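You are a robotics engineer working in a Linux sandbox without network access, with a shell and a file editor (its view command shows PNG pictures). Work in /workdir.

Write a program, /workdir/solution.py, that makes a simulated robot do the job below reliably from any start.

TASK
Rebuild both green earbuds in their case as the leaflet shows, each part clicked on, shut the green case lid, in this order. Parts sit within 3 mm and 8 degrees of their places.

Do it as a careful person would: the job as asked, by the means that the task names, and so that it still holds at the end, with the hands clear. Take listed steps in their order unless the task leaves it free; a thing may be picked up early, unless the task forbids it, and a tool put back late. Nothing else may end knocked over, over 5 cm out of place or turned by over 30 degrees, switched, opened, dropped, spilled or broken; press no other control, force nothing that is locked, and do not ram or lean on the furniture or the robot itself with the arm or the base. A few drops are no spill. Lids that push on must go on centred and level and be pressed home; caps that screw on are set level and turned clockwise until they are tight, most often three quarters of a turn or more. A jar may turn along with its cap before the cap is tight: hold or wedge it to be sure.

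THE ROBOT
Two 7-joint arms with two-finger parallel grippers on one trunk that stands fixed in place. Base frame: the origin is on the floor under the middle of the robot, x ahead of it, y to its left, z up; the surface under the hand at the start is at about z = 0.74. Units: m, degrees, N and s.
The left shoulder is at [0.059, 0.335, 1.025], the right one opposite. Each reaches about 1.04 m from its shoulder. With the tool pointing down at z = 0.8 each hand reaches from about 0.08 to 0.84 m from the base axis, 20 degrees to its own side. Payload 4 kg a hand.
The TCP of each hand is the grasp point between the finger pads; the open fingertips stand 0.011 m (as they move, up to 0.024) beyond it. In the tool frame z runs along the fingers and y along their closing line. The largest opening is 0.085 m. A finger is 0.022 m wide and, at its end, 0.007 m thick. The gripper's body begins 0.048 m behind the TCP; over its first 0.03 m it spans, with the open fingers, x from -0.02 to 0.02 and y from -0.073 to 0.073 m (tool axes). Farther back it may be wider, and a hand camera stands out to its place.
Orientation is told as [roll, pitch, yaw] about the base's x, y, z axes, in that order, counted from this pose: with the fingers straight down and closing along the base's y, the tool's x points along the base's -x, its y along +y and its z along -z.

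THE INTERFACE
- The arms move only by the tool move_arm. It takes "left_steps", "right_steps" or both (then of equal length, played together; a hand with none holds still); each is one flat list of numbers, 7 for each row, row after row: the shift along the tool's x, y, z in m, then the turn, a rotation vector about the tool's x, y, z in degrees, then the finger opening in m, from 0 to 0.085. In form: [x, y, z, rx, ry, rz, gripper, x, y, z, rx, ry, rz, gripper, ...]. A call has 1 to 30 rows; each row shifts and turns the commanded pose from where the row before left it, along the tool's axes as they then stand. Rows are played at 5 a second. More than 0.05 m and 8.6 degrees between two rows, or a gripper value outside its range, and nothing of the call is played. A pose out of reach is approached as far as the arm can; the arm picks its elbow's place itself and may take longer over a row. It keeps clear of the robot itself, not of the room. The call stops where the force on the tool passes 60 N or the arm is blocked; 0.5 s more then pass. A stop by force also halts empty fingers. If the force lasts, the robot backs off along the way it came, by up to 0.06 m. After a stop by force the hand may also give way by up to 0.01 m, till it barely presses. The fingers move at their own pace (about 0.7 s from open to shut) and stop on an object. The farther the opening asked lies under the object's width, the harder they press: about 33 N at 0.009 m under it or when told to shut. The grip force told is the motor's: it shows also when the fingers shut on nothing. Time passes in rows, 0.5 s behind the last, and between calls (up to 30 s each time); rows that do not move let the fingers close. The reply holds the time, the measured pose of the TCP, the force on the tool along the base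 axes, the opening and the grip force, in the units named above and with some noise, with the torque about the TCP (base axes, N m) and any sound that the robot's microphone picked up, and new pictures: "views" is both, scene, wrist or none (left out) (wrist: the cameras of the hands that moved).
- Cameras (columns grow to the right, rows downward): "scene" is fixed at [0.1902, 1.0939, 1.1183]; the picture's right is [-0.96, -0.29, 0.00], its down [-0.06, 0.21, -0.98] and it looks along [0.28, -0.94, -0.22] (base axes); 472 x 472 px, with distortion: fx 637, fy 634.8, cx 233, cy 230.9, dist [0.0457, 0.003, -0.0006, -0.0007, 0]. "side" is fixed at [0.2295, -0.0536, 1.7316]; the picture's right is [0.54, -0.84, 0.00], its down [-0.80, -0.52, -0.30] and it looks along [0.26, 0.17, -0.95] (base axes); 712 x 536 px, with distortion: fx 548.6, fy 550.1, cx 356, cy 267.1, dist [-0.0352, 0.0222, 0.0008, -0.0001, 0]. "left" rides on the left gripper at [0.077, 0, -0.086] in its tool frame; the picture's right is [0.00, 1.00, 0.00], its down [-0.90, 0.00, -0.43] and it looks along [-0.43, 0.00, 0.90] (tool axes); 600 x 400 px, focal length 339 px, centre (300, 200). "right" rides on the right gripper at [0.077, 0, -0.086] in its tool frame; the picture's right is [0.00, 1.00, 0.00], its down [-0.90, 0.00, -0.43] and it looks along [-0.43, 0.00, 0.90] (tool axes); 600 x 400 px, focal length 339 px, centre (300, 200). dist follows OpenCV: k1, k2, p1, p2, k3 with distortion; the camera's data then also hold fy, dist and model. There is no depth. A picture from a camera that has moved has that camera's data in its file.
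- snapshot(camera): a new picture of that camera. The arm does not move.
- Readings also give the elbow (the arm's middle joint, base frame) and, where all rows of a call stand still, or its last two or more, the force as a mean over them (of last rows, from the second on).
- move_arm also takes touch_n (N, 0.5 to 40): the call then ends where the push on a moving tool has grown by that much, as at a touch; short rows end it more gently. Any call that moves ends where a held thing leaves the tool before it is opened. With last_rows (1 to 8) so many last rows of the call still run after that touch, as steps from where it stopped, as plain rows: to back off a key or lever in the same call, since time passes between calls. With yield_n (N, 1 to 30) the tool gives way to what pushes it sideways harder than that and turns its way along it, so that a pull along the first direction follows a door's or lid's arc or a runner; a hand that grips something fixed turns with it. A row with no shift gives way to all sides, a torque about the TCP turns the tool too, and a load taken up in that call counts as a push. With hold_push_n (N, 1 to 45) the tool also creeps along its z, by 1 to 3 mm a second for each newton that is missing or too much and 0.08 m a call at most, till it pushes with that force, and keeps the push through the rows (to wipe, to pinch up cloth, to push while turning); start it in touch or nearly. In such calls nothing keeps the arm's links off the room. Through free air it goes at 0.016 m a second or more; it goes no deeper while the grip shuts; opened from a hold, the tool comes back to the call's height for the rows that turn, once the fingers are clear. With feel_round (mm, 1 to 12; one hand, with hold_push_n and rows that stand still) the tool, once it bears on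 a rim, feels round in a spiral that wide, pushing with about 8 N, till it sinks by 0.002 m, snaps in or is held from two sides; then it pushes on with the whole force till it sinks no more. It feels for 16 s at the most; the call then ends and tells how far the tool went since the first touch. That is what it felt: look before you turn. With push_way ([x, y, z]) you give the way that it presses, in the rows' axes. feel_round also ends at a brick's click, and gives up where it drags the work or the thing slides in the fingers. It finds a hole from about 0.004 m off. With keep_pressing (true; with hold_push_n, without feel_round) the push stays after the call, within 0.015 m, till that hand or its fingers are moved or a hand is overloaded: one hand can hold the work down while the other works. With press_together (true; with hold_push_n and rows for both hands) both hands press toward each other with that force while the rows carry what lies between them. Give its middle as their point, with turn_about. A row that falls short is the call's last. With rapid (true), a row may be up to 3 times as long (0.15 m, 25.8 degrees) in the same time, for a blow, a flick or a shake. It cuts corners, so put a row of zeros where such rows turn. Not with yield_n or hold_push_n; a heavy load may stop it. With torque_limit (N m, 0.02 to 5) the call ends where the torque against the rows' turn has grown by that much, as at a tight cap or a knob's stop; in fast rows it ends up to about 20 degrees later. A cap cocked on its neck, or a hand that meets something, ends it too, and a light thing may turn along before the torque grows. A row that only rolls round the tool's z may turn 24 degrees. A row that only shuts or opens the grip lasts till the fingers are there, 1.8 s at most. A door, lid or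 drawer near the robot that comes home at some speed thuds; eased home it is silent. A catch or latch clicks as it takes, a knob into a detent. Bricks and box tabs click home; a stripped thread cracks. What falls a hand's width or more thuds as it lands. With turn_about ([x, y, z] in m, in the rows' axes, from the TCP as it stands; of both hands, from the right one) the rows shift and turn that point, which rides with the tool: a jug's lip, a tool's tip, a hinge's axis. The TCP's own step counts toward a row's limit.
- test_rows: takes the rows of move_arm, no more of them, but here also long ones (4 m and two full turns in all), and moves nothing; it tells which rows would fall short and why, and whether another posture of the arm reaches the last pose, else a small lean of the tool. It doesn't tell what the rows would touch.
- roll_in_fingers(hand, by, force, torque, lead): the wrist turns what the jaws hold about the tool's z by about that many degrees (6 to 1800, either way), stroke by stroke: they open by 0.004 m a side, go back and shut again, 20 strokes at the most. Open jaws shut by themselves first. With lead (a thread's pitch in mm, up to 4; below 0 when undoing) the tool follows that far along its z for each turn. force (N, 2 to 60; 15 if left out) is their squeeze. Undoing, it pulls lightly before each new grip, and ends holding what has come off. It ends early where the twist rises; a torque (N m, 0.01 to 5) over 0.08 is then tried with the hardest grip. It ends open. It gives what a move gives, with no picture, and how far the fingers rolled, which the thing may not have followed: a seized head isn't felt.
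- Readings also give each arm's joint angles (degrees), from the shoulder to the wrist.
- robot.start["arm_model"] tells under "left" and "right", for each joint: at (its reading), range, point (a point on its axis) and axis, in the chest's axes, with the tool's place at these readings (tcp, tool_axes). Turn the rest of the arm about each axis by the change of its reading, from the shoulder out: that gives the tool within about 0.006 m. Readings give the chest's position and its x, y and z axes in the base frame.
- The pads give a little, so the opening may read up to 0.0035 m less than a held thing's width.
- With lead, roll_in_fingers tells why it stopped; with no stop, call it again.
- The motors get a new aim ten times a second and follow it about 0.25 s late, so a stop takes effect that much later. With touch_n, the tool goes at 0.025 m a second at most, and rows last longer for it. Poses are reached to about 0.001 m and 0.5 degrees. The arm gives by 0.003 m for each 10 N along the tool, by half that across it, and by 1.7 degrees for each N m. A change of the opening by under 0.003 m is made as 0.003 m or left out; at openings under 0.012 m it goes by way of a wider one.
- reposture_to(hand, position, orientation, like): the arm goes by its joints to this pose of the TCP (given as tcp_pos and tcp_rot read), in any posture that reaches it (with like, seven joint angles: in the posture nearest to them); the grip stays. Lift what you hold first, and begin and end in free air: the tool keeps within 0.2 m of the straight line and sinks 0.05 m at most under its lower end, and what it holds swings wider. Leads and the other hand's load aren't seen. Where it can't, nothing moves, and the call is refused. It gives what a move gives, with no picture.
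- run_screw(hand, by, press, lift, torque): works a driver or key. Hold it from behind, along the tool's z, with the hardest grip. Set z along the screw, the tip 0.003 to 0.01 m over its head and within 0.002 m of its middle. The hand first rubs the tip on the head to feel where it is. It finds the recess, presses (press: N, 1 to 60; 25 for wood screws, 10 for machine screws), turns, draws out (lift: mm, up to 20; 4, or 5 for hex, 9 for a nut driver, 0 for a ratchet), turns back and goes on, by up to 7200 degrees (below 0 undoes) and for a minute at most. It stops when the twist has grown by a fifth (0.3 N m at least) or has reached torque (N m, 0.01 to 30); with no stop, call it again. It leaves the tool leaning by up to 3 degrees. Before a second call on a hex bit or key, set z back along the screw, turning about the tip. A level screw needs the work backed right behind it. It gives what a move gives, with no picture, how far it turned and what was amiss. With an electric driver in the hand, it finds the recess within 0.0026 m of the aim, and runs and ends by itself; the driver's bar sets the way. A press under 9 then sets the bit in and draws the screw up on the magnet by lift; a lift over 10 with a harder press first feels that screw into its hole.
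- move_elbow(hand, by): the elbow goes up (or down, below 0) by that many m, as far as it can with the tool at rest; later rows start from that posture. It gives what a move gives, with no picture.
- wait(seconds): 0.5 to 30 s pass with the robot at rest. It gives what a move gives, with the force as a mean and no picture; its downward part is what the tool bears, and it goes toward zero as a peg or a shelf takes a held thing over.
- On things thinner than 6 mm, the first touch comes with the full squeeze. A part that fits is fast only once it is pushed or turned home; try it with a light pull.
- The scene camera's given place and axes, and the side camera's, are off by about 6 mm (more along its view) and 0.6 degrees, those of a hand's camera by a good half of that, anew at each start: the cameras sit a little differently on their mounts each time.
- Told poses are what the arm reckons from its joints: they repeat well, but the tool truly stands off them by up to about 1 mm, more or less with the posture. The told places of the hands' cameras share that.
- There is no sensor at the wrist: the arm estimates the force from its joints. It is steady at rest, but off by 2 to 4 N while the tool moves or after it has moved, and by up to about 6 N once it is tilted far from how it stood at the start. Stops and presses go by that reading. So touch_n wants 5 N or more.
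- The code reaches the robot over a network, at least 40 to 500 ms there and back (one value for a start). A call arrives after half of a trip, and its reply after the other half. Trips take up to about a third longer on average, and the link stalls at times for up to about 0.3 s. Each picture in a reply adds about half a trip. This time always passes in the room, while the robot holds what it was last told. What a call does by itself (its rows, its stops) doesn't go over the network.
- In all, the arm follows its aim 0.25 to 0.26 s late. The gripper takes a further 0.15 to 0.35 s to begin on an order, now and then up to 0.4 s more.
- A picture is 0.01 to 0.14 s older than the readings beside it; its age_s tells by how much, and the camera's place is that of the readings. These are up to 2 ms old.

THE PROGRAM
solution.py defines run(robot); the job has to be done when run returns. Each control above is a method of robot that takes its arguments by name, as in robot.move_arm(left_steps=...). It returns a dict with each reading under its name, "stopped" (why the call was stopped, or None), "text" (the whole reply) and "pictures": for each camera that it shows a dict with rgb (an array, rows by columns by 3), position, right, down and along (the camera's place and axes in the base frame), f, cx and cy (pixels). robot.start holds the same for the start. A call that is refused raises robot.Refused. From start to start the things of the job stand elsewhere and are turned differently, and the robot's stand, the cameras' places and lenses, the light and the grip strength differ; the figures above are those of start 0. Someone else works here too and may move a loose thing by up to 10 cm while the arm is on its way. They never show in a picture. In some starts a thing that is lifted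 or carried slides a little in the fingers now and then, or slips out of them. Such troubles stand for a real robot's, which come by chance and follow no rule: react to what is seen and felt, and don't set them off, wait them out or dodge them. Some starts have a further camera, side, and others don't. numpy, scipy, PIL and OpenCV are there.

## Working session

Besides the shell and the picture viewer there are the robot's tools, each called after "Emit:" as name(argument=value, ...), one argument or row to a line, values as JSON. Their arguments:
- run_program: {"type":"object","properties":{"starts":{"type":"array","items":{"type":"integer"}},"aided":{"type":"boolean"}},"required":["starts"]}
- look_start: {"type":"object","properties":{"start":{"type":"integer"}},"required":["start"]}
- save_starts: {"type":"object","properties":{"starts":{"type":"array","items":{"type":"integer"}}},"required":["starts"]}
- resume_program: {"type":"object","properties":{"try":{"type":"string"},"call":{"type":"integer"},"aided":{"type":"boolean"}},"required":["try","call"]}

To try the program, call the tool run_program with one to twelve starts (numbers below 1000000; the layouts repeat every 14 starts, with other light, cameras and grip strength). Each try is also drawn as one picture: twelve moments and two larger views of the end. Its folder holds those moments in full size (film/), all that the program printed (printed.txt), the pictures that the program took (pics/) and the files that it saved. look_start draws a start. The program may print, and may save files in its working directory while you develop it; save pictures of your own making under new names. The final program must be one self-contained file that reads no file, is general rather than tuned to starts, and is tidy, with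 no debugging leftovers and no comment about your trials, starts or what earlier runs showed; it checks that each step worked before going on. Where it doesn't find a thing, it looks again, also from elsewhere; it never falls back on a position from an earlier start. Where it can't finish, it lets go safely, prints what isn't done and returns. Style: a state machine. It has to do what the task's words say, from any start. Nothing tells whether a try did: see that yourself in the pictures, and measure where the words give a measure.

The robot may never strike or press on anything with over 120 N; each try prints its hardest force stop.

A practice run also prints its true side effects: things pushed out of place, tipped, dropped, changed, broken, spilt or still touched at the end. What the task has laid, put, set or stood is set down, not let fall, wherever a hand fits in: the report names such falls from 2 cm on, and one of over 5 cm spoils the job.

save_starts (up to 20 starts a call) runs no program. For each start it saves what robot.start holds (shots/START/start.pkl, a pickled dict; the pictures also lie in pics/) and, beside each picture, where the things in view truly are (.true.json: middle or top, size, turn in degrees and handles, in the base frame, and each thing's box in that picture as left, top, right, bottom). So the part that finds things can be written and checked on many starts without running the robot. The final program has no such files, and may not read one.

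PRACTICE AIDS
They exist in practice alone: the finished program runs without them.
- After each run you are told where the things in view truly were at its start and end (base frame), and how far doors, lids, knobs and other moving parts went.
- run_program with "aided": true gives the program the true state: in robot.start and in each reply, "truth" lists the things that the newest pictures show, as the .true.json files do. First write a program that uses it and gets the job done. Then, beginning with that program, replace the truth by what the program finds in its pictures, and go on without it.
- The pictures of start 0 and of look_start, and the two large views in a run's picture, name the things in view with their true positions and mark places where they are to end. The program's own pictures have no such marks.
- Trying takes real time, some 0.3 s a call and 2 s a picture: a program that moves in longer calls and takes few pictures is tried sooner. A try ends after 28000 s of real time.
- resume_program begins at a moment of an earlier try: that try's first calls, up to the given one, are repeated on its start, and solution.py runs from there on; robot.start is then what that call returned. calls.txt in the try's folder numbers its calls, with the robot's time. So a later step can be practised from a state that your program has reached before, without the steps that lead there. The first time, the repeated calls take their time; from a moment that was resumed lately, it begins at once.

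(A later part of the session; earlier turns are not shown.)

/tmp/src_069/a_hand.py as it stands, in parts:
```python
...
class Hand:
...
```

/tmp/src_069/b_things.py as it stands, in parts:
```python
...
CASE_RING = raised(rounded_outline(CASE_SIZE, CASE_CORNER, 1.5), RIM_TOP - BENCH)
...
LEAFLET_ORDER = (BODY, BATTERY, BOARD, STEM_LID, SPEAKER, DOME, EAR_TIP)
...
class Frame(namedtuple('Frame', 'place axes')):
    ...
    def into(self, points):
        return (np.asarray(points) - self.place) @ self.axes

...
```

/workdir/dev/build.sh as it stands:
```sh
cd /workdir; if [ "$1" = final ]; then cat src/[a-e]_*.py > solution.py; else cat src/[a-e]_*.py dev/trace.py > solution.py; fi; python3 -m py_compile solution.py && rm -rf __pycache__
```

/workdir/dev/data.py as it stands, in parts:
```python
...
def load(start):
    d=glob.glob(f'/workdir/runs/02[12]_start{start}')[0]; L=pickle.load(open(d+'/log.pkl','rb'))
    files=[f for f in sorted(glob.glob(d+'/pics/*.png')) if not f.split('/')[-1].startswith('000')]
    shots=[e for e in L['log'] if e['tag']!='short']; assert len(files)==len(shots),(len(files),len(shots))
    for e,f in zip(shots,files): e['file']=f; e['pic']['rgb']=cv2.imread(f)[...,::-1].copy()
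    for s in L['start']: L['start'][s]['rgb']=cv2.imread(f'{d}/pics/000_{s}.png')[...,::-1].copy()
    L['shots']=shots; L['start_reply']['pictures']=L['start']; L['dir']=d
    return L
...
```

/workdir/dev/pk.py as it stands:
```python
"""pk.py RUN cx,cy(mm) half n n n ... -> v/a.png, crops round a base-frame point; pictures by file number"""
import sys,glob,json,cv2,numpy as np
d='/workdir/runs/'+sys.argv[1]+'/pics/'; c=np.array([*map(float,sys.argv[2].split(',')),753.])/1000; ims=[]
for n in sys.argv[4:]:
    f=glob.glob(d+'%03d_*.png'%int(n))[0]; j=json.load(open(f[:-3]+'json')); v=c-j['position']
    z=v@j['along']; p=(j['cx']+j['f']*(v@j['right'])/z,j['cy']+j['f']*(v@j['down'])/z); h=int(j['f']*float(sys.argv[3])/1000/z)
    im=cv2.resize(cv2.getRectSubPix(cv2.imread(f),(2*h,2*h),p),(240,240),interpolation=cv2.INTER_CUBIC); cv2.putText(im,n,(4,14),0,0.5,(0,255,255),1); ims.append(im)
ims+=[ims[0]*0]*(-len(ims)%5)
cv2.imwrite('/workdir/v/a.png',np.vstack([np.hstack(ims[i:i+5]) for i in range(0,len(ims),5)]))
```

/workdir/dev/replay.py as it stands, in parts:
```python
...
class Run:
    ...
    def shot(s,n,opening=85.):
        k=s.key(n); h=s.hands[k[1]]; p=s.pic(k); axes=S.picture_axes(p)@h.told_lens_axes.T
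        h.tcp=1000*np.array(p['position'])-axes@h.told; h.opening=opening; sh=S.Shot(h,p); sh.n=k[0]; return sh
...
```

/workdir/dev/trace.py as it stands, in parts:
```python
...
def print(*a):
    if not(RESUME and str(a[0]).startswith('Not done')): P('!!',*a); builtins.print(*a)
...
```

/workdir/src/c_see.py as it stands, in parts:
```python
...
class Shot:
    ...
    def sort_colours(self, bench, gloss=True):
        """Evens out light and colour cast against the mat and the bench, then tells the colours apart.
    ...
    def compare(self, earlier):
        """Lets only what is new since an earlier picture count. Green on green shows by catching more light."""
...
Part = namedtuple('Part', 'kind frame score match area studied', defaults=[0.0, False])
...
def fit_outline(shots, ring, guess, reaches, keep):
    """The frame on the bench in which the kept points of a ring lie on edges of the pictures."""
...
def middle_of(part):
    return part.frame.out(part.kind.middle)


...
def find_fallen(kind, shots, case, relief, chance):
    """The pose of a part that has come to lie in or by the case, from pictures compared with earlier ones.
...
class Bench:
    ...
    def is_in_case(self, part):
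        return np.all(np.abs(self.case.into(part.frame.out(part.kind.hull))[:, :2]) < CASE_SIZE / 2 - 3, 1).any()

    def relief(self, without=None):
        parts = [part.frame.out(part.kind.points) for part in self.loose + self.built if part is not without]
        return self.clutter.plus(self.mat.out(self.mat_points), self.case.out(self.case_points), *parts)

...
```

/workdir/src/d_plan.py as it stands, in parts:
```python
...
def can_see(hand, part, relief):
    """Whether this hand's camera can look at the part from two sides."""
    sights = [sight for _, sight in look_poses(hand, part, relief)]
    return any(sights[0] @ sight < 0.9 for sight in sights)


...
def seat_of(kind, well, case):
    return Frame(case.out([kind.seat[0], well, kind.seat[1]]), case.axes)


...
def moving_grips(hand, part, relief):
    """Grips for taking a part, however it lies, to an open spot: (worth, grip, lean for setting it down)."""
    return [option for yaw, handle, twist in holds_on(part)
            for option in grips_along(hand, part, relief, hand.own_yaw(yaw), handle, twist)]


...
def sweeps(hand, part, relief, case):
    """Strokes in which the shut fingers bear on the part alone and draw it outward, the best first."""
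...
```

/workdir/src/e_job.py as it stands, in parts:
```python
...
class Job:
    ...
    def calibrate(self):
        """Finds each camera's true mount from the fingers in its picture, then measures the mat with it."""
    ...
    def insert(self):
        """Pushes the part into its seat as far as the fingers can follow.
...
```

Emit:
run_program(
  starts=[209,210,212,213,214,215,216,217,218,219,220,221],
)

```text
start 209: the program ran to its end; ended at 3718 s after 2440 calls; force stops 0; side effects: none; picture: runs/070_start209/film.png
truly, at the start (base frame, m): earbud body middle [0.676, -0.035, 0.746], turned 134.0 degrees; earbud body middle [0.439, -0.122, 0.742], turned 116.0 degrees; stick battery middle [0.536, -0.033, 0.746], turned -75.0 degrees; stem board middle [0.611, -0.007, 0.748], turned -93.0 degrees; stem lid middle [0.624, 0.054, 0.747], turned -120.0 degrees; earbud speaker middle [0.567, 0.084, 0.747], turned 113.0 degrees; earbud dome middle [0.666, 0.153, 0.747], turned 172.0 degrees; soft ear tip middle [0.504, 0.151, 0.744], turned 115.0 degrees; stick battery middle [0.539, -0.233, 0.746], turned -89.0 degrees; stem board middle [0.566, -0.176, 0.749], turned -67.0 degrees; stem lid middle [0.619, -0.208, 0.747], turned -58.0 degrees; earbud speaker middle [0.746, -0.115, 0.743], turned 102.0 degrees; earbud dome middle [0.537, 0.018, 0.751], turned -5.0 degrees; soft ear tip middle [0.556, -0.115, 0.748], turned -102.0 degrees; green case lid middle [0.661, -0.07, 0.777], turned to 106.0 degrees (shut 0.0, open 106.0); green earbud case middle [0.608, -0.07, 0.748], turned -90.0 degrees
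truly, at the end (base frame, m): earbud body middle [0.61, -0.083, 0.751], turned -180.0 degrees; earbud body middle [0.611, -0.056, 0.751], turned 179.0 degrees; stick battery middle [0.62, -0.083, 0.753], turned 0.0 degrees; stem board middle [0.62, -0.056, 0.756], turned -1.0 degrees; stem lid middle [0.619, -0.083, 0.756], turned 0.0 degrees; earbud speaker middle [0.598, -0.056, 0.755], turned 26.0 degrees; earbud dome middle [0.597, -0.083, 0.761], turned 170.0 degrees; soft ear tip middle [0.641, -0.059, 0.759], turned 43.0 degrees; stick battery middle [0.62, -0.056, 0.753], turned 0.0 degrees; stem board middle [0.62, -0.083, 0.756], turned 0.0 degrees; stem lid middle [0.62, -0.056, 0.756], turned -1.0 degrees; earbud speaker middle [0.597, -0.083, 0.755], turned -54.0 degrees; earbud dome middle [0.598, -0.056, 0.761], turned -98.0 degrees; soft ear tip middle [0.598, -0.056, 0.767], turned -106.0 degrees; green case lid middle [0.662, -0.07, 0.777], turned to 106.0 degrees (shut 0.0, open 106.0); purple lead middle [0.47, -0.444, 0.742]
truly, parts that move: green case lid turns from 0 (shut) to 106 (open) degrees: 106 at the start, 105.2 to 106 on the way, 106 at the end
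grasp: the earbud body has moved
grasp: the fingers missed the earbud body
grasp: the part slipped from the fingers
grasp: the fingers missed the stem board
bring: the part slipped from the fingers
study: the speaker is not where it was seen
study: the speaker is not where it was seen
press_home: the ear tip did not go home
No ear tip is in sight.
No ear tip is in sight.
study: there is no good view of the speaker
No ear tip is in sight.
study: there is no good view of the speaker
No ear tip is in sight.
Not done: the ear tip of the right earbud.
Not done: shutting the lid.

start 210: the program ran to its end; ended at 1783 s after 1346 calls; force stops 1, the hardest at 60 N; side effects: none; picture: runs/070_start210/film.png
truly, at the start (base frame, m): earbud body middle [0.527, -0.205, 0.742], turned -73.0 degrees; earbud body middle [0.477, 0.048, 0.742], turned -10.0 degrees; stick battery middle [0.561, 0.088, 0.746], turned -75.0 degrees; stem board middle [0.542, 0.151, 0.747], turned -94.0 degrees; stem lid middle [0.628, 0.173, 0.747], turned -110.0 degrees; earbud speaker middle [0.408, 0.044, 0.743], turned 81.0 degrees; earbud dome middle [0.446, 0.21, 0.747], turned 99.0 degrees; soft ear tip middle [0.625, -0.362, 0.745], turned -28.0 degrees; stick battery middle [0.553, -0.024, 0.746], turned -110.0 degrees; stem board middle [0.587, -0.052, 0.747], turned -106.0 degrees; stem lid middle [0.647, -0.059, 0.747], turned -109.0 degrees; earbud speaker middle [0.538, 0.015, 0.747], turned -101.0 degrees; earbud dome middle [0.448, -0.016, 0.747], turned -56.0 degrees; soft ear tip middle [0.701, -0.007, 0.744], turned 163.0 degrees; green case lid middle [0.661, 0.03, 0.777], turned to 106.0 degrees (shut 0.0, open 106.0); green earbud case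 middle [0.608, 0.03, 0.748], turned -90.0 degrees
truly, at the end (base frame, m): earbud body middle [0.61, 0.017, 0.751], turned 180.0 degrees; earbud body middle [0.61, 0.044, 0.751], turned -180.0 degrees; stick battery middle [0.62, 0.017, 0.753], turned 0.0 degrees; stem board middle [0.62, 0.044, 0.756], turned 179.0 degrees; stem lid middle [0.62, 0.017, 0.756], turned 180.0 degrees; earbud speaker middle [0.598, 0.044, 0.755], turned 80.0 degrees; earbud dome middle [0.598, 0.017, 0.761], turned 105.0 degrees; soft ear tip middle [0.598, 0.044, 0.767], turned 180.0 degrees; stick battery middle [0.62, 0.044, 0.753], turned -1.0 degrees; stem board middle [0.62, 0.017, 0.756], turned 0.0 degrees; stem lid middle [0.62, 0.044, 0.756], turned 0.0 degrees; earbud speaker middle [0.598, 0.017, 0.755], turned -101.0 degrees; earbud dome middle [0.598, 0.044, 0.761], turned -56.0 degrees; soft ear tip middle [0.598, 0.017, 0.767], turned -169.0 degrees; green case lid middle [0.609, 0.03, 0.768], turned to -0.0 degrees (shut 0.0, open 106.0); orange lead middle [0.47, -0.462, 0.742]
truly, parts that move: green case lid turns from 0 (shut) to 106 (open) degrees: 106 at the start, -0 to 106 on the way, -0 at the end
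bring: the stem board has slid in the fingers
Both earbuds are built and the lid is shut.

start 212: the program ran to its end; ended at 2820 s after 1882 calls; force stops 0; side effects: none; picture: runs/070_start212/film.png
truly, at the start (base frame, m): earbud body middle [0.639, 0.098, 0.745], turned -34.0 degrees; earbud body middle [0.65, 0.257, 0.742], turned 164.0 degrees; stick battery middle [0.531, 0.089, 0.746], turned -69.0 degrees; stem board middle [0.516, 0.186, 0.745], turned -78.0 degrees; stem lid middle [0.599, 0.182, 0.747], turned -104.0 degrees; earbud speaker middle [0.412, 0.099, 0.743], turned 166.0 degrees; earbud dome middle [0.594, -0.082, 0.751], turned 101.0 degrees; soft ear tip middle [0.397, 0.156, 0.744], turned -42.0 degrees; stick battery middle [0.477, -0.054, 0.746], turned -82.0 degrees; stem board middle [0.531, -0.029, 0.746], turned -108.0 degrees; stem lid middle [0.546, -0.127, 0.747], turned -85.0 degrees; earbud speaker middle [0.591, -0.232, 0.743], turned -107.0 degrees; earbud dome middle [0.417, -0.143, 0.747], turned 17.0 degrees; soft ear tip middle [0.495, 0.114, 0.748], turned -8.0 degrees; green case lid middle [0.611, 0.03, 0.777], turned to 106.0 degrees (shut 0.0, open 106.0); green earbud case middle [0.558, 0.03, 0.748], turned -90.0 degrees
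truly, at the end (base frame, m): earbud body middle [0.56, 0.016, 0.751], turned -180.0 degrees; earbud body middle [0.56, 0.044, 0.751], turned 180.0 degrees; stick battery middle [0.57, 0.043, 0.753], turned 0.0 degrees; stem board middle [0.57, 0.043, 0.756], turned 180.0 degrees; stem lid middle [0.57, 0.016, 0.756], turned -180.0 degrees; earbud speaker middle [0.548, 0.016, 0.755], turned 169.0 degrees; earbud dome middle [0.548, 0.016, 0.761], turned 102.0 degrees; soft ear tip middle [0.547, 0.044, 0.767], turned -39.0 degrees; stick battery middle [0.57, 0.016, 0.753], turned 178.0 degrees; stem board middle [0.57, 0.016, 0.756], turned -1.0 degrees; stem lid middle [0.569, 0.043, 0.756], turned 179.0 degrees; earbud dome middle [0.547, 0.044, 0.761], turned 17.0 degrees; soft ear tip middle [0.548, 0.016, 0.767], turned -81.0 degrees; green case lid middle [0.558, 0.03, 0.768], turned to -0.0 degrees (shut 0.0, open 106.0); orange lead middle [0.42, -0.462, 0.742]; purple lead middle [0.42, -0.344, 0.742]
truly, parts that move: green case lid turns from 0 (shut) to 106 (open) degrees: 106 at the start, -0 to 106 on the way, -0 at the end
bring: the part slipped from the fingers
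set_down: the right hand has no clear way
study: the right arm fell short
inspect: the right arm fell short
Both earbuds are built and the lid is shut.

start 213: the program ran to its end; ended at 1673 s after 1324 calls; force stops 0; side effects: none; picture: runs/070_start213/film.png
truly, at the start (base frame, m): earbud body middle [0.701, 0.049, 0.746], turned -66.0 degrees; earbud body middle [0.51, -0.093, 0.742], turned 155.0 degrees; stick battery middle [0.606, 0.082, 0.746], turned -73.0 degrees; stem board middle [0.634, 0.015, 0.746], turned -97.0 degrees; stem lid middle [0.659, 0.007, 0.749], turned -98.0 degrees; earbud speaker middle [0.786, 0.067, 0.743], turned -172.0 degrees; earbud dome middle [0.76, -0.085, 0.747], turned 15.0 degrees; soft ear tip middle [0.702, -0.136, 0.748], turned -27.0 degrees; stick battery middle [0.578, -0.094, 0.746], turned -104.0 degrees; stem board middle [0.634, -0.183, 0.745], turned -70.0 degrees; stem lid middle [0.61, -0.143, 0.747], turned -120.0 degrees; earbud speaker middle [0.528, -0.025, 0.743], turned -53.0 degrees; earbud dome middle [0.583, 0.011, 0.751], turned 138.0 degrees; soft ear tip middle [0.569, -0.034, 0.748], turned 40.0 degrees; green case lid middle [0.711, -0.07, 0.777], turned to 106.0 degrees (shut 0.0, open 106.0); purple lead middle [0.52, -0.444, 0.742]
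truly, at the end (base frame, m): earbud body middle [0.66, -0.082, 0.751], turned -180.0 degrees; earbud body middle [0.659, -0.055, 0.751], turned -180.0 degrees; stick battery middle [0.669, -0.082, 0.753], turned 0.0 degrees; stem board middle [0.669, -0.082, 0.756], turned -180.0 degrees; stem lid middle [0.669, -0.082, 0.756], turned -180.0 degrees; earbud speaker middle [0.647, -0.083, 0.754], turned -35.0 degrees; earbud dome middle [0.647, -0.082, 0.761], turned -151.0 degrees; soft ear tip middle [0.647, -0.082, 0.767], turned 68.0 degrees; stick battery middle [0.669, -0.055, 0.753], turned 0.0 degrees; stem board middle [0.669, -0.055, 0.756], turned 0.0 degrees; stem lid middle [0.669, -0.055, 0.756], turned 0.0 degrees; earbud speaker middle [0.647, -0.055, 0.755], turned -54.0 degrees; earbud dome middle [0.647, -0.055, 0.761], turned -165.0 degrees; soft ear tip middle [0.647, -0.055, 0.767], turned 38.0 degrees; green case lid middle [0.659, -0.069, 0.768], turned to -0.0 degrees (shut 0.0, open 106.0); purple lead middle [0.52, -0.444, 0.742]
truly, parts that move: green case lid turns from 0 (shut) to 106 (open) degrees: 106 at the start, -0 to 106 on the way, -0 at the end
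Both earbuds are built and the lid is shut.

start 214: the program ran to its end; ended at 2658 s after 1615 calls; force stops 0; side effects: none; picture: runs/070_start214/film.png
truly, at the start (base frame, m): earbud body middle [0.661, -0.15, 0.742], turned 86.0 degrees; earbud body middle [0.457, -0.092, 0.746], turned -18.0 degrees; stick battery middle [0.594, 0.142, 0.746], turned -105.0 degrees; stem board middle [0.504, 0.141, 0.745], turned -70.0 degrees; stem lid middle [0.568, 0.235, 0.747], turned -111.0 degrees; earbud speaker middle [0.624, 0.139, 0.747], turned 4.0 degrees; earbud dome middle [0.495, 0.099, 0.751], turned 70.0 degrees; soft ear tip middle [0.455, 0.054, 0.748], turned -99.0 degrees; stick battery middle [0.539, 0.018, 0.748], turned -64.0 degrees; stem board middle [0.519, -0.024, 0.747], turned -102.0 degrees; stem lid middle [0.581, -0.043, 0.747], turned -99.0 degrees; earbud speaker middle [0.423, 0.051, 0.743], turned 140.0 degrees; earbud dome middle [0.47, 0.015, 0.751], turned 121.0 degrees; soft ear tip middle [0.419, 0.102, 0.744], turned -80.0 degrees; green case lid middle [0.611, 0.08, 0.777], turned to 106.0 degrees (shut 0.0, open 106.0); purple wide plug middle [0.531, -0.268, 0.744], turned -90.0 degrees
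truly, at the end (base frame, m): earbud body middle [0.56, 0.067, 0.751], turned -180.0 degrees; earbud body middle [0.56, 0.094, 0.751], turned 180.0 degrees; stick battery middle [0.569, 0.067, 0.753], turned -180.0 degrees; stem board middle [0.569, 0.094, 0.756], turned 179.0 degrees; stem lid middle [0.569, 0.067, 0.756], turned -179.0 degrees; earbud speaker middle [0.547, 0.067, 0.755], turned -38.0 degrees; earbud dome middle [0.547, 0.067, 0.761], turned 73.0 degrees; soft ear tip middle [0.547, 0.094, 0.767], turned 126.0 degrees; stick battery middle [0.569, 0.094, 0.753], turned 0.0 degrees; stem board middle [0.569, 0.067, 0.756], turned 0.0 degrees; stem lid middle [0.569, 0.094, 0.756], turned 179.0 degrees; earbud speaker middle [0.547, 0.094, 0.755], turned 140.0 degrees; earbud dome middle [0.547, 0.094, 0.761], turned 123.0 degrees; soft ear tip middle [0.547, 0.067, 0.767], turned -82.0 degrees; green case lid middle [0.559, 0.08, 0.768], turned to -0.0 degrees (shut 0.0, open 106.0); orange lead middle [0.42, -0.412, 0.742]
truly, parts that move: green case lid turns from 0 (shut) to 106 (open) degrees: 106 at the start, -0 to 106 on the way, -0 at the end
insert: the part slipped from the fingers
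grasp: the part slipped from the fingers
grasp: the fingers missed the stem lid
bring: the ear tip has slid in the fingers
Both earbuds are built and the lid is shut.

start 215: the program ran to its end; ended at 2191 s after 1513 calls; force stops 0; side effects: none; picture: runs/070_start215/film.png
truly, at the start (base frame, m): earbud body middle [0.678, 0.214, 0.747], turned 15.0 degrees; earbud body middle [0.454, -0.117, 0.742], turned -34.0 degrees; stick battery middle [0.568, 0.184, 0.746], turned -70.0 degrees; stem board middle [0.615, 0.105, 0.747], turned -83.0 degrees; stem lid middle [0.649, 0.15, 0.747], turned -100.0 degrees; earbud speaker middle [0.449, 0.108, 0.743], turned 87.0 degrees; earbud dome middle [0.499, 0.173, 0.75], turned -72.0 degrees; soft ear tip middle [0.555, 0.089, 0.748], turned -170.0 degrees; stick battery middle [0.531, 0.02, 0.746], turned -113.0 degrees; stem board middle [0.611, -0.039, 0.748], turned -118.0 degrees; stem lid middle [0.533, -0.031, 0.747], turned -79.0 degrees; earbud speaker middle [0.612, 0.19, 0.747], turned 138.0 degrees; earbud dome middle [0.664, -0.205, 0.747], turned 69.0 degrees; soft ear tip middle [0.653, -0.107, 0.748], turned 32.0 degrees; green case lid middle [0.661, 0.03, 0.777], turned to 106.0 degrees (shut 0.0, open 106.0); purple lead middle [0.47, -0.344, 0.742]
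truly, at the end (base frame, m): earbud body middle [0.61, 0.017, 0.751], turned -180.0 degrees; earbud body middle [0.61, 0.044, 0.751], turned 180.0 degrees; stick battery middle [0.619, 0.044, 0.753], turned 179.0 degrees; stem board middle [0.619, 0.017, 0.756], turned -1.0 degrees; stem lid middle [0.619, 0.017, 0.756], turned -179.0 degrees; earbud speaker middle [0.597, 0.044, 0.755], turned 86.0 degrees; earbud dome middle [0.597, 0.017, 0.761], turned 95.0 degrees; soft ear tip middle [0.597, 0.017, 0.767], turned -174.0 degrees; stick battery middle [0.619, 0.017, 0.753], turned 180.0 degrees; stem board middle [0.619, 0.044, 0.756], turned -2.0 degrees; stem lid middle [0.619, 0.044, 0.756], turned -1.0 degrees; earbud speaker middle [0.597, 0.017, 0.755], turned 140.0 degrees; earbud dome middle [0.597, 0.044, 0.761], turned 70.0 degrees; soft ear tip middle [0.597, 0.044, 0.767], turned 35.0 degrees; green case lid middle [0.609, 0.03, 0.768], turned to -0.0 degrees (shut 0.0, open 106.0); orange lead middle [0.47, -0.462, 0.742]
truly, parts that move: green case lid turns from 0 (shut) to 106 (open) degrees: 106 at the start, -0 to 106 on the way, -0 at the end
study: the stem board is not where it was seen
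bring: the part slipped from the fingers
insert: the part slipped from the fingers
Both earbuds are built and the lid is shut.

start 216: the program ran to its end; ended at 1762 s after 1239 calls; force stops 0; side effects: none; picture: runs/070_start216/film.png
truly, at the start (base frame, m): earbud body middle [0.548, 0.001, 0.746], turned -165.0 degrees; earbud body middle [0.464, 0.113, 0.742], turned -85.0 degrees; stick battery middle [0.644, -0.009, 0.746], turned -113.0 degrees; stem board middle [0.619, 0.091, 0.745], turned -102.0 degrees; stem lid middle [0.641, 0.044, 0.747], turned -96.0 degrees; earbud speaker middle [0.699, -0.037, 0.743], turned -84.0 degrees; earbud dome middle [0.402, -0.025, 0.747], turned 165.0 degrees; soft ear tip middle [0.54, -0.058, 0.748], turned -157.0 degrees; stick battery middle [0.529, -0.187, 0.747], turned -87.0 degrees; stem board middle [0.598, -0.132, 0.747], turned -83.0 degrees; stem lid middle [0.643, -0.193, 0.747], turned -104.0 degrees; earbud speaker middle [0.697, -0.29, 0.743], turned -58.0 degrees; earbud dome middle [0.458, -0.042, 0.747], turned 27.0 degrees; soft ear tip middle [0.533, -0.122, 0.748], turned -130.0 degrees; green case lid middle [0.661, -0.07, 0.777], turned to 106.0 degrees (shut 0.0, open 106.0); green earbud case middle [0.608, -0.07, 0.748], turned -90.0 degrees
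truly, at the end (base frame, m): earbud body middle [0.609, -0.083, 0.751], turned -179.0 degrees; earbud body middle [0.61, -0.056, 0.751], turned -180.0 degrees; stick battery middle [0.619, -0.083, 0.753], turned 0.0 degrees; stem board middle [0.619, -0.083, 0.756], turned 180.0 degrees; stem lid middle [0.619, -0.083, 0.756], turned -179.0 degrees; earbud dome middle [0.597, -0.083, 0.761], turned 167.0 degrees; soft ear tip middle [0.597, -0.083, 0.767], turned -156.0 degrees; stick battery middle [0.619, -0.056, 0.753], turned 0.0 degrees; stem board middle [0.619, -0.056, 0.756], turned 0.0 degrees; stem lid middle [0.619, -0.056, 0.756], turned 0.0 degrees; earbud speaker middle [0.597, -0.057, 0.754], turned -57.0 degrees; earbud dome middle [0.597, -0.056, 0.761], turned 28.0 degrees; soft ear tip middle [0.597, -0.056, 0.767], turned -132.0 degrees; green case lid middle [0.609, -0.069, 0.768], turned to -0.0 degrees (shut 0.0, open 106.0); purple lead middle [0.47, -0.444, 0.742]; orange lead middle [0.47, -0.562, 0.742]
truly, parts that move: green case lid turns from 0 (shut) to 106 (open) degrees: 106 at the start, -0 to 106 on the way, -0 at the end
set_down: the part slipped from the fingers
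Both earbuds are built and the lid is shut.

start 217: the program ran to its end; ended at 1587 s after 1289 calls; force stops 0; side effects: none; picture: runs/070_start217/film.png
truly, at the start (base frame, m): earbud body middle [0.406, 0.129, 0.742], turned -31.0 degrees; earbud body middle [0.528, 0.232, 0.747], turned -3.0 degrees; stick battery middle [0.59, 0.146, 0.746], turned -96.0 degrees; stem board middle [0.531, 0.139, 0.746], turned -79.0 degrees; stem lid middle [0.604, 0.201, 0.747], turned -67.0 degrees; earbud speaker middle [0.483, 0.125, 0.747], turned -28.0 degrees; earbud dome middle [0.387, 0.231, 0.747], turned -104.0 degrees; soft ear tip middle [0.476, 0.074, 0.748], turned 67.0 degrees; stick battery middle [0.603, -0.036, 0.746], turned -107.0 degrees; stem board middle [0.596, 0.007, 0.745], turned -114.0 degrees; stem lid middle [0.577, -0.047, 0.747], turned -92.0 degrees; earbud speaker middle [0.504, 0.034, 0.747], turned 44.0 degrees; earbud dome middle [0.568, -0.186, 0.747], turned 149.0 degrees; soft ear tip middle [0.42, 0.033, 0.744], turned 147.0 degrees; green case lid middle [0.611, 0.08, 0.777], turned to 106.0 degrees (shut 0.0, open 106.0); purple wide plug middle [0.53, -0.268, 0.744], turned -90.0 degrees
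truly, at the end (base frame, m): earbud body middle [0.56, 0.094, 0.751], turned 180.0 degrees; earbud body middle [0.56, 0.067, 0.751], turned 180.0 degrees; stick battery middle [0.569, 0.094, 0.753], turned 180.0 degrees; stem board middle [0.569, 0.094, 0.756], turned 180.0 degrees; stem lid middle [0.569, 0.094, 0.756], turned -180.0 degrees; earbud speaker middle [0.547, 0.094, 0.755], turned -28.0 degrees; earbud dome middle [0.547, 0.094, 0.761], turned -104.0 degrees; soft ear tip middle [0.547, 0.067, 0.767], turned 72.0 degrees; stick battery middle [0.569, 0.067, 0.753], turned -1.0 degrees; stem board middle [0.569, 0.067, 0.756], turned 178.0 degrees; stem lid middle [0.569, 0.067, 0.756], turned 0.0 degrees; earbud speaker middle [0.547, 0.067, 0.755], turned 43.0 degrees; earbud dome middle [0.547, 0.067, 0.761], turned 148.0 degrees; soft ear tip middle [0.547, 0.094, 0.767], turned 144.0 degrees; green case lid middle [0.558, 0.08, 0.768], turned to -0.0 degrees (shut 0.0, open 106.0); orange lead middle [0.42, -0.412, 0.742]
truly, parts that move: green case lid turns from 0 (shut) to 106 (open) degrees: 106 at the start, -0 to 106 on the way, -0 at the end
Both earbuds are built and the lid is shut.

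start 218: the program ran to its end; ended at 2302 s after 1388 calls; force stops 0; side effects: none; picture: runs/070_start218/film.png
truly, at the start (base frame, m): earbud body middle [0.483, -0.179, 0.746], turned -30.0 degrees; earbud body middle [0.375, 0.013, 0.742], turned -54.0 degrees; stick battery middle [0.491, -0.081, 0.746], turned -69.0 degrees; stem board middle [0.519, -0.061, 0.745], turned -81.0 degrees; stem lid middle [0.554, -0.038, 0.748], turned -69.0 degrees; earbud speaker middle [0.36, 0.101, 0.743], turned 106.0 degrees; earbud dome middle [0.652, -0.198, 0.747], turned -170.0 degrees; soft ear tip middle [0.602, -0.028, 0.748], turned 118.0 degrees; stick battery middle [0.602, -0.226, 0.746], turned -57.0 degrees; stem board middle [0.537, -0.196, 0.747], turned -80.0 degrees; stem lid middle [0.587, -0.273, 0.747], turned -81.0 degrees; earbud speaker middle [0.404, -0.344, 0.743], turned 94.0 degrees; earbud dome middle [0.595, 0.034, 0.751], turned 25.0 degrees; soft ear tip middle [0.492, 0.005, 0.748], turned 27.0 degrees; green case lid middle [0.611, -0.12, 0.777], turned to 106.0 degrees (shut 0.0, open 106.0); green earbud case middle [0.558, -0.12, 0.748], turned -90.0 degrees
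truly, at the end (base frame, m): earbud body middle [0.56, -0.134, 0.751], turned 180.0 degrees; earbud body middle [0.561, -0.106, 0.751], turned 179.0 degrees; stick battery middle [0.57, -0.106, 0.753], turned -2.0 degrees; stem board middle [0.57, -0.134, 0.756], turned 0.0 degrees; stem lid middle [0.57, -0.134, 0.756], turned 180.0 degrees; earbud speaker middle [0.548, -0.106, 0.754], turned 103.0 degrees; earbud dome middle [0.548, -0.134, 0.761], turned -167.0 degrees; soft ear tip middle [0.548, -0.134, 0.767], turned 111.0 degrees; stick battery middle [0.57, -0.134, 0.753], turned 0.0 degrees; stem board middle [0.57, -0.106, 0.756], turned 178.0 degrees; stem lid middle [0.57, -0.106, 0.756], turned 0.0 degrees; earbud speaker middle [0.548, -0.134, 0.755], turned 95.0 degrees; earbud dome middle [0.548, -0.106, 0.761], turned 24.0 degrees; soft ear tip middle [0.548, -0.106, 0.767], turned 143.0 degrees; green case lid middle [0.559, -0.12, 0.768], turned to -0.0 degrees (shut 0.0, open 106.0); purple lead middle [0.42, -0.494, 0.742]
truly, parts that move: green case lid turns from 0 (shut) to 106 (open) degrees: 106 at the start, 0 to 106 on the way, -0 at the end
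grasp: the part slipped from the fingers
Both earbuds are built and the lid is shut.

start 219: the program ran to its end; ended at 2129 s after 1581 calls; force stops 0; side effects: none; picture: runs/070_start219/film.png
truly, at the start (base frame, m): earbud body middle [0.388, -0.018, 0.742], turned -6.0 degrees; earbud body middle [0.617, 0.182, 0.746], turned -27.0 degrees; stick battery middle [0.534, 0.149, 0.749], turned -105.0 degrees; stem board middle [0.479, 0.073, 0.745], turned -113.0 degrees; stem lid middle [0.491, 0.132, 0.747], turned -90.0 degrees; earbud speaker middle [0.586, 0.137, 0.747], turned -1.0 degrees; earbud dome middle [0.456, 0.118, 0.751], turned 41.0 degrees; soft ear tip middle [0.585, 0.309, 0.744], turned -71.0 degrees; stick battery middle [0.48, -0.037, 0.747], turned -89.0 degrees; stem board middle [0.55, 0.008, 0.747], turned -103.0 degrees; stem lid middle [0.496, 0.011, 0.747], turned -88.0 degrees; earbud speaker middle [0.403, 0.145, 0.743], turned -54.0 degrees; earbud dome middle [0.556, -0.148, 0.747], turned -108.0 degrees; soft ear tip middle [0.603, -0.059, 0.748], turned -163.0 degrees; green case lid middle [0.611, 0.08, 0.777], turned to 106.0 degrees (shut 0.0, open 106.0); purple wide plug middle [0.531, -0.268, 0.744], turned -90.0 degrees
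truly, at the end (base frame, m): earbud body middle [0.56, 0.093, 0.751], turned -180.0 degrees; earbud body middle [0.559, 0.066, 0.751], turned -180.0 degrees; stick battery middle [0.569, 0.067, 0.753], turned 180.0 degrees; stem board middle [0.569, 0.093, 0.756], turned 1.0 degrees; stem lid middle [0.569, 0.093, 0.756], turned -178.0 degrees; earbud speaker middle [0.547, 0.066, 0.755], turned -139.0 degrees; earbud dome middle [0.547, 0.093, 0.761], turned 52.0 degrees; soft ear tip middle [0.547, 0.093, 0.767], turned -71.0 degrees; stick battery middle [0.569, 0.093, 0.753], turned -180.0 degrees; stem board middle [0.569, 0.067, 0.756], turned 1.0 degrees; stem lid middle [0.569, 0.067, 0.756], turned -179.0 degrees; earbud speaker middle [0.548, 0.093, 0.754], turned -55.0 degrees; earbud dome middle [0.547, 0.066, 0.761], turned -109.0 degrees; soft ear tip middle [0.547, 0.066, 0.767], turned -162.0 degrees; green case lid middle [0.559, 0.08, 0.768], turned to -0.0 degrees (shut 0.0, open 106.0); orange lead middle [0.42, -0.412, 0.742]
truly, parts that move: green case lid turns from 0 (shut) to 106 (open) degrees: 106 at the start, -0 to 106 on the way, -0 at the end
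study: the stick battery is not where it was seen
grasp: the fingers missed the stem board
bring: the ear tip has slid in the fingers
Both earbuds are built and the lid is shut.

start 220: the program ran to its end; ended at 1618 s after 1282 calls; force stops 0; side effects: none; picture: runs/070_start220/film.png
truly, at the start (base frame, m): earbud body middle [0.525, 0.134, 0.745], turned 107.0 degrees; earbud body middle [0.458, -0.024, 0.742], turned 177.0 degrees; stick battery middle [0.54, -0.014, 0.746], turned -94.0 degrees; stem board middle [0.549, 0.06, 0.745], turned -101.0 degrees; stem lid middle [0.603, 0.036, 0.747], turned -73.0 degrees; earbud speaker middle [0.475, -0.132, 0.743], turned -125.0 degrees; earbud dome middle [0.587, 0.086, 0.751], turned -66.0 degrees; soft ear tip middle [0.62, 0.151, 0.744], turned 133.0 degrees; stick battery middle [0.641, -0.177, 0.746], turned -95.0 degrees; stem board middle [0.586, -0.15, 0.747], turned -107.0 degrees; stem lid middle [0.607, -0.218, 0.747], turned -85.0 degrees; earbud speaker middle [0.562, -0.276, 0.743], turned 132.0 degrees; earbud dome middle [0.538, -0.165, 0.751], turned -137.0 degrees; soft ear tip middle [0.413, -0.159, 0.744], turned -97.0 degrees; green case lid middle [0.661, -0.07, 0.777], turned to 106.0 degrees (shut 0.0, open 106.0); green earbud case middle [0.608, -0.07, 0.748], turned -90.0 degrees
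truly, at the end (base frame, m): earbud body middle [0.61, -0.056, 0.751], turned -180.0 degrees; earbud body middle [0.61, -0.084, 0.751], turned -179.0 degrees; stick battery middle [0.619, -0.056, 0.753], turned -180.0 degrees; stem board middle [0.619, -0.056, 0.756], turned 180.0 degrees; stem lid middle [0.619, -0.056, 0.756], turned 0.0 degrees; earbud speaker middle [0.597, -0.056, 0.755], turned -124.0 degrees; earbud dome middle [0.597, -0.056, 0.761], turned -66.0 degrees; soft ear tip middle [0.597, -0.084, 0.767], turned 143.0 degrees; stick battery middle [0.62, -0.084, 0.753], turned 2.0 degrees; stem board middle [0.62, -0.084, 0.756], turned 1.0 degrees; stem lid middle [0.619, -0.084, 0.756], turned 1.0 degrees; earbud speaker middle [0.597, -0.084, 0.755], turned -137.0 degrees; earbud dome middle [0.597, -0.084, 0.761], turned 148.0 degrees; soft ear tip middle [0.597, -0.056, 0.767], turned -97.0 degrees; green case lid middle [0.608, -0.07, 0.768], turned to -0.0 degrees (shut 0.0, open 106.0); purple lead middle [0.47, -0.444, 0.742]
truly, parts that move: green case lid turns from 0 (shut) to 106 (open) degrees: 106 at the start, 0 to 106 on the way, -0 at the end
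study: the stem board is not where it was seen
Both earbuds are built and the lid is shut.

start 221: the program ran to its end; ended at 1925 s after 1431 calls; force stops 0; side effects: none; picture: runs/070_start221/film.png
truly, at the start (base frame, m): earbud body middle [0.445, 0.135, 0.745], turned -36.0 degrees; earbud body middle [0.666, -0.088, 0.742], turned -85.0 degrees; stick battery middle [0.597, 0.094, 0.746], turned -54.0 degrees; stem board middle [0.522, 0.059, 0.745], turned -94.0 degrees; stem lid middle [0.57, 0.044, 0.749], turned -95.0 degrees; earbud speaker middle [0.483, -0.097, 0.747], turned -98.0 degrees; earbud dome middle [0.448, -0.149, 0.749], turned 17.0 degrees; soft ear tip middle [0.463, 0.22, 0.744], turned 115.0 degrees; stick battery middle [0.521, -0.082, 0.746], turned -91.0 degrees; stem board middle [0.528, -0.148, 0.749], turned -81.0 degrees; stem lid middle [0.572, -0.124, 0.747], turned -69.0 degrees; earbud speaker middle [0.666, -0.197, 0.743], turned 35.0 degrees; earbud dome middle [0.378, -0.172, 0.747], turned -53.0 degrees; soft ear tip middle [0.485, 0.072, 0.748], turned -163.0 degrees; green case lid middle [0.611, -0.02, 0.777], turned to 106.0 degrees (shut 0.0, open 106.0); purple wide plug middle [0.531, -0.368, 0.744], turned -90.0 degrees
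truly, at the end (base frame, m): earbud body middle [0.559, -0.006, 0.751], turned -180.0 degrees; earbud body middle [0.559, -0.033, 0.751], turned -179.0 degrees; stick battery middle [0.569, -0.033, 0.753], turned 2.0 degrees; stem board middle [0.569, -0.033, 0.756], turned -178.0 degrees; stem lid middle [0.568, -0.006, 0.756], turned 179.0 degrees; earbud speaker middle [0.546, -0.006, 0.754], turned -55.0 degrees; earbud dome middle [0.546, -0.006, 0.761], turned -164.0 degrees; soft ear tip middle [0.547, -0.033, 0.767], turned 116.0 degrees; stick battery middle [0.569, -0.006, 0.753], turned -180.0 degrees; stem board middle [0.569, -0.006, 0.756], turned 179.0 degrees; stem lid middle [0.569, -0.033, 0.756], turned 1.0 degrees; earbud speaker middle [0.547, -0.033, 0.755], turned 37.0 degrees; earbud dome middle [0.547, -0.033, 0.761], turned -49.0 degrees; soft ear tip middle [0.546, -0.006, 0.767], turned -70.0 degrees; green case lid middle [0.559, -0.02, 0.768], turned to -0.0 degrees (shut 0.0, open 106.0); purple lead middle [0.42, -0.394, 0.742]
truly, parts that move: green case lid turns from 0 (shut) to 106 (open) degrees: 106 at the start, -0 to 106 on the way, -0 at the end
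grasp: the ear tip has moved
Both earbuds are built and the lid is shut.
```

View /workdir/runs/070_start221/film.png

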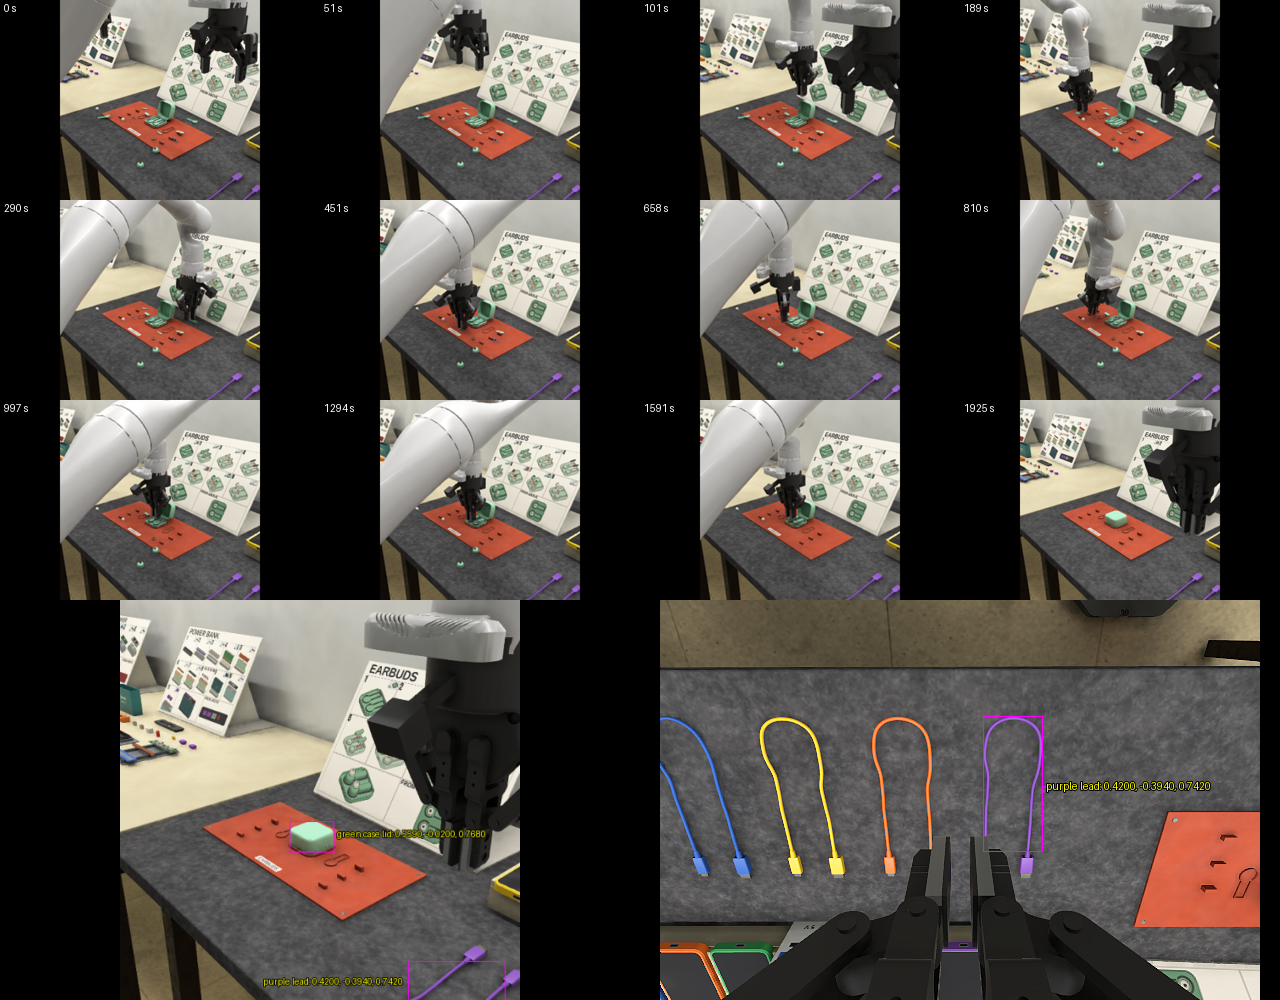

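```bash
cd /workdir && grep -v "move_arm$\|test_rows$" runs/070_start210/calls.txt | head; cat > dev/poses.py <<'EOF'
import glob,json,os,sys,numpy as np
d='/workdir/runs/'+sys.argv[1]+'/pics/'; lo,hi,zmax=map(int,sys.argv[2:5])
fs=sorted([f for f in glob.glob(d+'*.json') if 'true' not in f and 'scene' not in f and 'side' not in f],key=lambda f:int(os.path.basename(f).split('_')[0]))
out=[]
for f in fs:
    n=int(os.path.basename(f).split('_')[0])
    j=json.load(open(f)); p=np.array(j['position']); a=np.array(j['along']); dn=np.array(j['down']); r=np.array(j['right'])
    A=np.array([[0,1,0],[-.9008,0,-.4343],[-.4343,0,.9008]]).T; ax=np.c_[r,dn,a]@A.T; tip=p*1000-ax@[77,0,-86-24.6]
    yaw=np.degrees(np.arctan2(-ax[0,1],ax[1,1])); pit=np.degrees(np.arctan2(ax[2,0],-ax[2,2]))
    if tip[2]<740+zmax and lo<n<hi: out.append(f"{n}{os.path.basename(f).split('_')[1][0]}({tip[0]:.0f},{tip[1]:.0f},{tip[2]-740:.0f} y{yaw:.0f} p{pit:.0f})")
print(' '.join(out))
EOF
python3 dev/poses.py 070_start209 1750 2300 110; ls runs/070_start210/film
```

```text
1763l(604,3,40 y0 p0) 1766l(633,-67,101 y0 p0) 1769l(621,-137,55 y-0 p-10) 1774l(596,80,45 y-0 p0) 1777l(594,-39,45 y-0 p0) 1780l(528,21,35 y-0 p0) 1787l(536,17,24 y90 p0) 1799l(522,-70,37 y0 p0) 1804l(604,-53,39 y0 p0) 1817l(604,-81,40 y-0 p0) 1836l(604,-54,39 y0 p0) 1859l(605,2,41 y-0 p0) 1862l(634,-68,100 y-0 p1) 1865l(622,-137,55 y0 p-9) 1870l(722,98,41 y0 p0) 1873l(633,157,70 y0 p0) 1876l(669,144,31 y135 p0) 1883l(665,153,19 y-0 p0) 1898l(523,-70,39 y-0 p0) 1903l(604,-81,39 y0 p0) 1925l(604,2,40 y0 p1) 1928l(633,-68,100 y0 p0) 1931l(621,-138,54 y-0 p-10) 1936l(563,95,40 y-0 p0) 1939l(495,155,29 y-0 p0) 1944l(508,142,29 y135 p0) 1951l(504,150,16 y-0 p0) 1966l(523,-70,37 y-0 p0) 1971l(603,-54,39 y-0 p0) 2007l(604,2,40 y-0 p1) 2010l(633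,-68,100 y-0 p0) 2013l(621,-137,55 y0 p-10) 2048r(616,-55,45 y0 p-0) 2051r(614,-173,44 y-0 p0) 2054r(547,-114,33 y-0 p0) 2061r(556,-116,20 y-0 p0) 2072r(523,-72,38 y-0 p0) 2077r(604,-56,40 y0 p0) 2107r(604,1,42 y0 p0) 2110r(633,-69,101 y-0 p0) 2113r(604,-139,42 y-0 p0) 2274r(604,1,39 y0 p0) 2277r(634,-69,101 y-0 p0) 2281r(603,-139,41 y0 p1)
00_0s.png
01_48s.png
02_100s.png
03_162s.png
04_251s.png
05_391s.png
06_631s.png
07_777s.png
08_956s.png
09_1178s.png
10_1452s.png
11_1783s.png
```

```bash
cd /workdir && for s in 210 215 220; do awk '{printf "%.1f ", $2-p; p=$2}' runs/070_start$s/calls.txt | tr ' ' '\n' | tail -30 | tr '\n' ' '; echo; done; cat dev/resume.py | head -20; python3 dev/pk.py 070_start209 615,-70 48 2007 2010 2013 2061 2072 2077 2107 2110 2113 2277
```

```text
1.2 1.2 1.2 1.2 1.2 1.6 0.2 4.2 0.1 4.0 1.3 1.0 3.0 2.1 1.6 1.6 1.6 1.7 1.6 1.4 1.4 1.2 2.9 1.2 1.3 2.0 1.2 1.0 0.1 4.3 
1.4 1.3 1.4 1.4 1.3 1.7 0.3 4.3 0.3 4.1 1.4 1.1 3.1 2.2 1.7 1.7 1.7 1.8 1.7 1.6 1.5 1.3 3.2 1.4 1.3 2.1 1.4 1.1 0.2 4.5 
1.2 1.2 1.1 1.2 1.2 1.6 0.1 5.8 0.1 3.7 1.2 1.0 3.0 1.8 1.6 1.5 1.6 1.6 1.6 1.4 1.3 1.2 2.8 1.2 1.2 2.0 1.1 1.0 0.1 4.0 
"""resume.py RUN CALL [state] [extra.py]: builds solution.py that goes on from the state begun at that call"""
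import sys,glob,pickle,base64,os
d='/workdir/runs/'+sys.argv[1]; keep,_=pickle.load(open(d+'/states.pkl','rb'))
c,name,snap=[k for k in keep if k[0]==int(sys.argv[2])][-1]
os.system('sh /workdir/dev/build.sh'); name=sys.argv[3] if len(sys.argv)>3 else name
open('/workdir/solution.py','a').write(f"\nRESUME={base64.b64encode(pickle.dumps((name,snap)))!r}\n"+(open(sys.argv[4]).read() if len(sys.argv)>4 else ''))
print(d.split('/')[-1],c,name)
```

View /workdir/v/a.png

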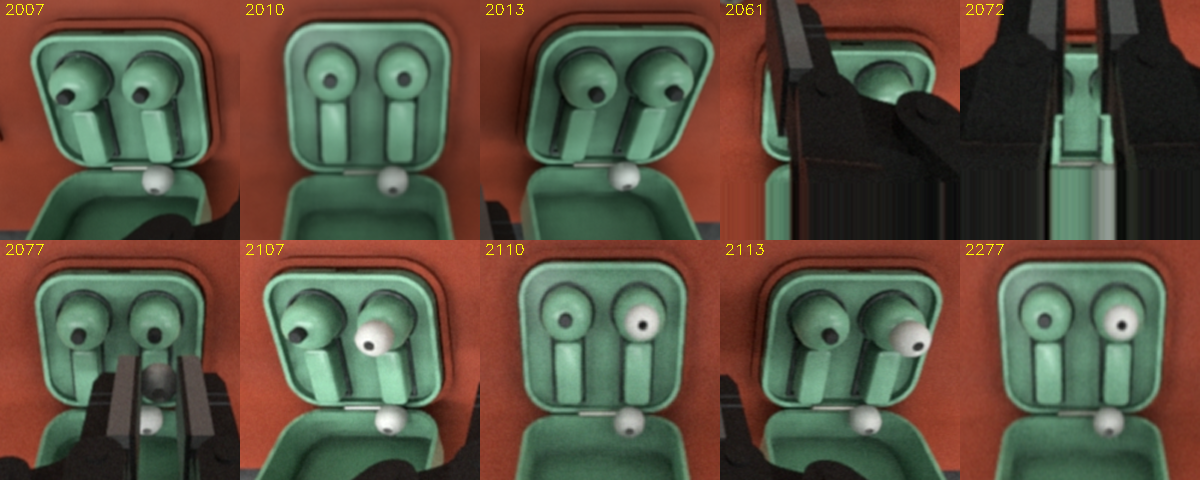

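```bash
cd /workdir && cp -r src /tmp/src_070 && cat > /tmp/t.py <<'EOF'
import sys; sys.path.insert(0,'/workdir/dev'); from replay import *
r=Run('070_start209'); ks=[k[0] for k in r.order]
b=r.calibrate(ks[5:11],(593,-70,0)); b2=r.calibrate(ks[11:17],(593,-70,0))
case,sh=S.fit_outline([r.shot(1971,11)],S.CASE_RING,b.case,(4,3,2,2),S.CASE_RING[:,0]<20); b.case=case; print(case.place,sh)
b.built=[S.Part(k,S.seat_of(k,w,case),1,1) for k in S.LEAFLET_ORDER[:-1] for w in S.WELLS]
for unblind in (0,1):
    shots=[r.shot(n,10).sort_colours(b,False).compare(r.shot(m,10).sort_colours(b)) for n,m in zip((2007,2010,2013),(1925,1928,1931))]
    if unblind:
        for s in shots: s.blind=[s.hidden]*8
    for seed in range(3):
        p=S.find_fallen(S.EAR_TIP,shots,case,b.relief(),np.random.default_rng(seed)); print(unblind,pt(p),case.into(S.middle_of(p)),b.is_in_case(p))
h=S.Hand.__new__(S.Hand); h.side='right'; h.sign=-1; h.shoulder=S.SHOULDER*[1,-1,1]; h.lens_place=r.hands['right'].lens_place; h.lens_axes=r.hands['right'].lens_axes
rel=b.relief(); o=sorted(S.moving_grips(h,p,rel),key=lambda o:-o[0]); print(len(o)); [print(round(w,1),case.into(g.pose[:3]),g.pose[3:],g.opening,pi) for w,g,pi in o[:8]]
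print(S.can_see(h,p,rel),len(S.sweeps(h,p,rel,case)))
EOF
timeout 300 python3 /tmp/t.py; python3 - <<'EOF'
import cv2,numpy as np,glob
ims=[cv2.resize(cv2.imread(glob.glob(f'/workdir/runs/070_start209/pics/{n}_*.png')[0])[130:290,220:380],None,fx=2,fy=2,interpolation=cv2.INTER_CUBIC) for n in (1951,1966,1971,2072)]
cv2.imwrite('/workdir/v/a.png',np.hstack(ims))
EOF
```

```text
cal 0.9279279279279279 0.7459954233409611 [591.1 -70.7 740. ] 0.01993043700234515
cal 0.9324324324324325 0.7869955156950673 [591.4 -70.8 740. ] 0.05205701768494932
[607.8 -70.4 740. ] 0.9885057471264368
0 ear tip [639.2 -59.6 759.1] y121 t50 s1.4 m1.00 [31.4 10.7 19.1] True
0 ear tip [639.9 -59.5 758.4] y41 t29 s1.4 m1.00 [32.1 10.8 18.4] True
0 ear tip [639.1 -59.8 759.4] y171 t25 s1.4 m1.00 [31.3 10.5 19.4] True
1 ear tip [640.8 -59.7 757.7] y15 t13 s49.1 m1.00 [33.  10.6 17.7] False
1 ear tip [640.8 -59.9 757.7] y12 t14 s49.1 m1.00 [33.  10.3 17.7] False
1 ear tip [640.3 -59.9 758. ] y32 t15 s49.1 m1.00 [32.6 10.3 18. ] False
0
True 4
```

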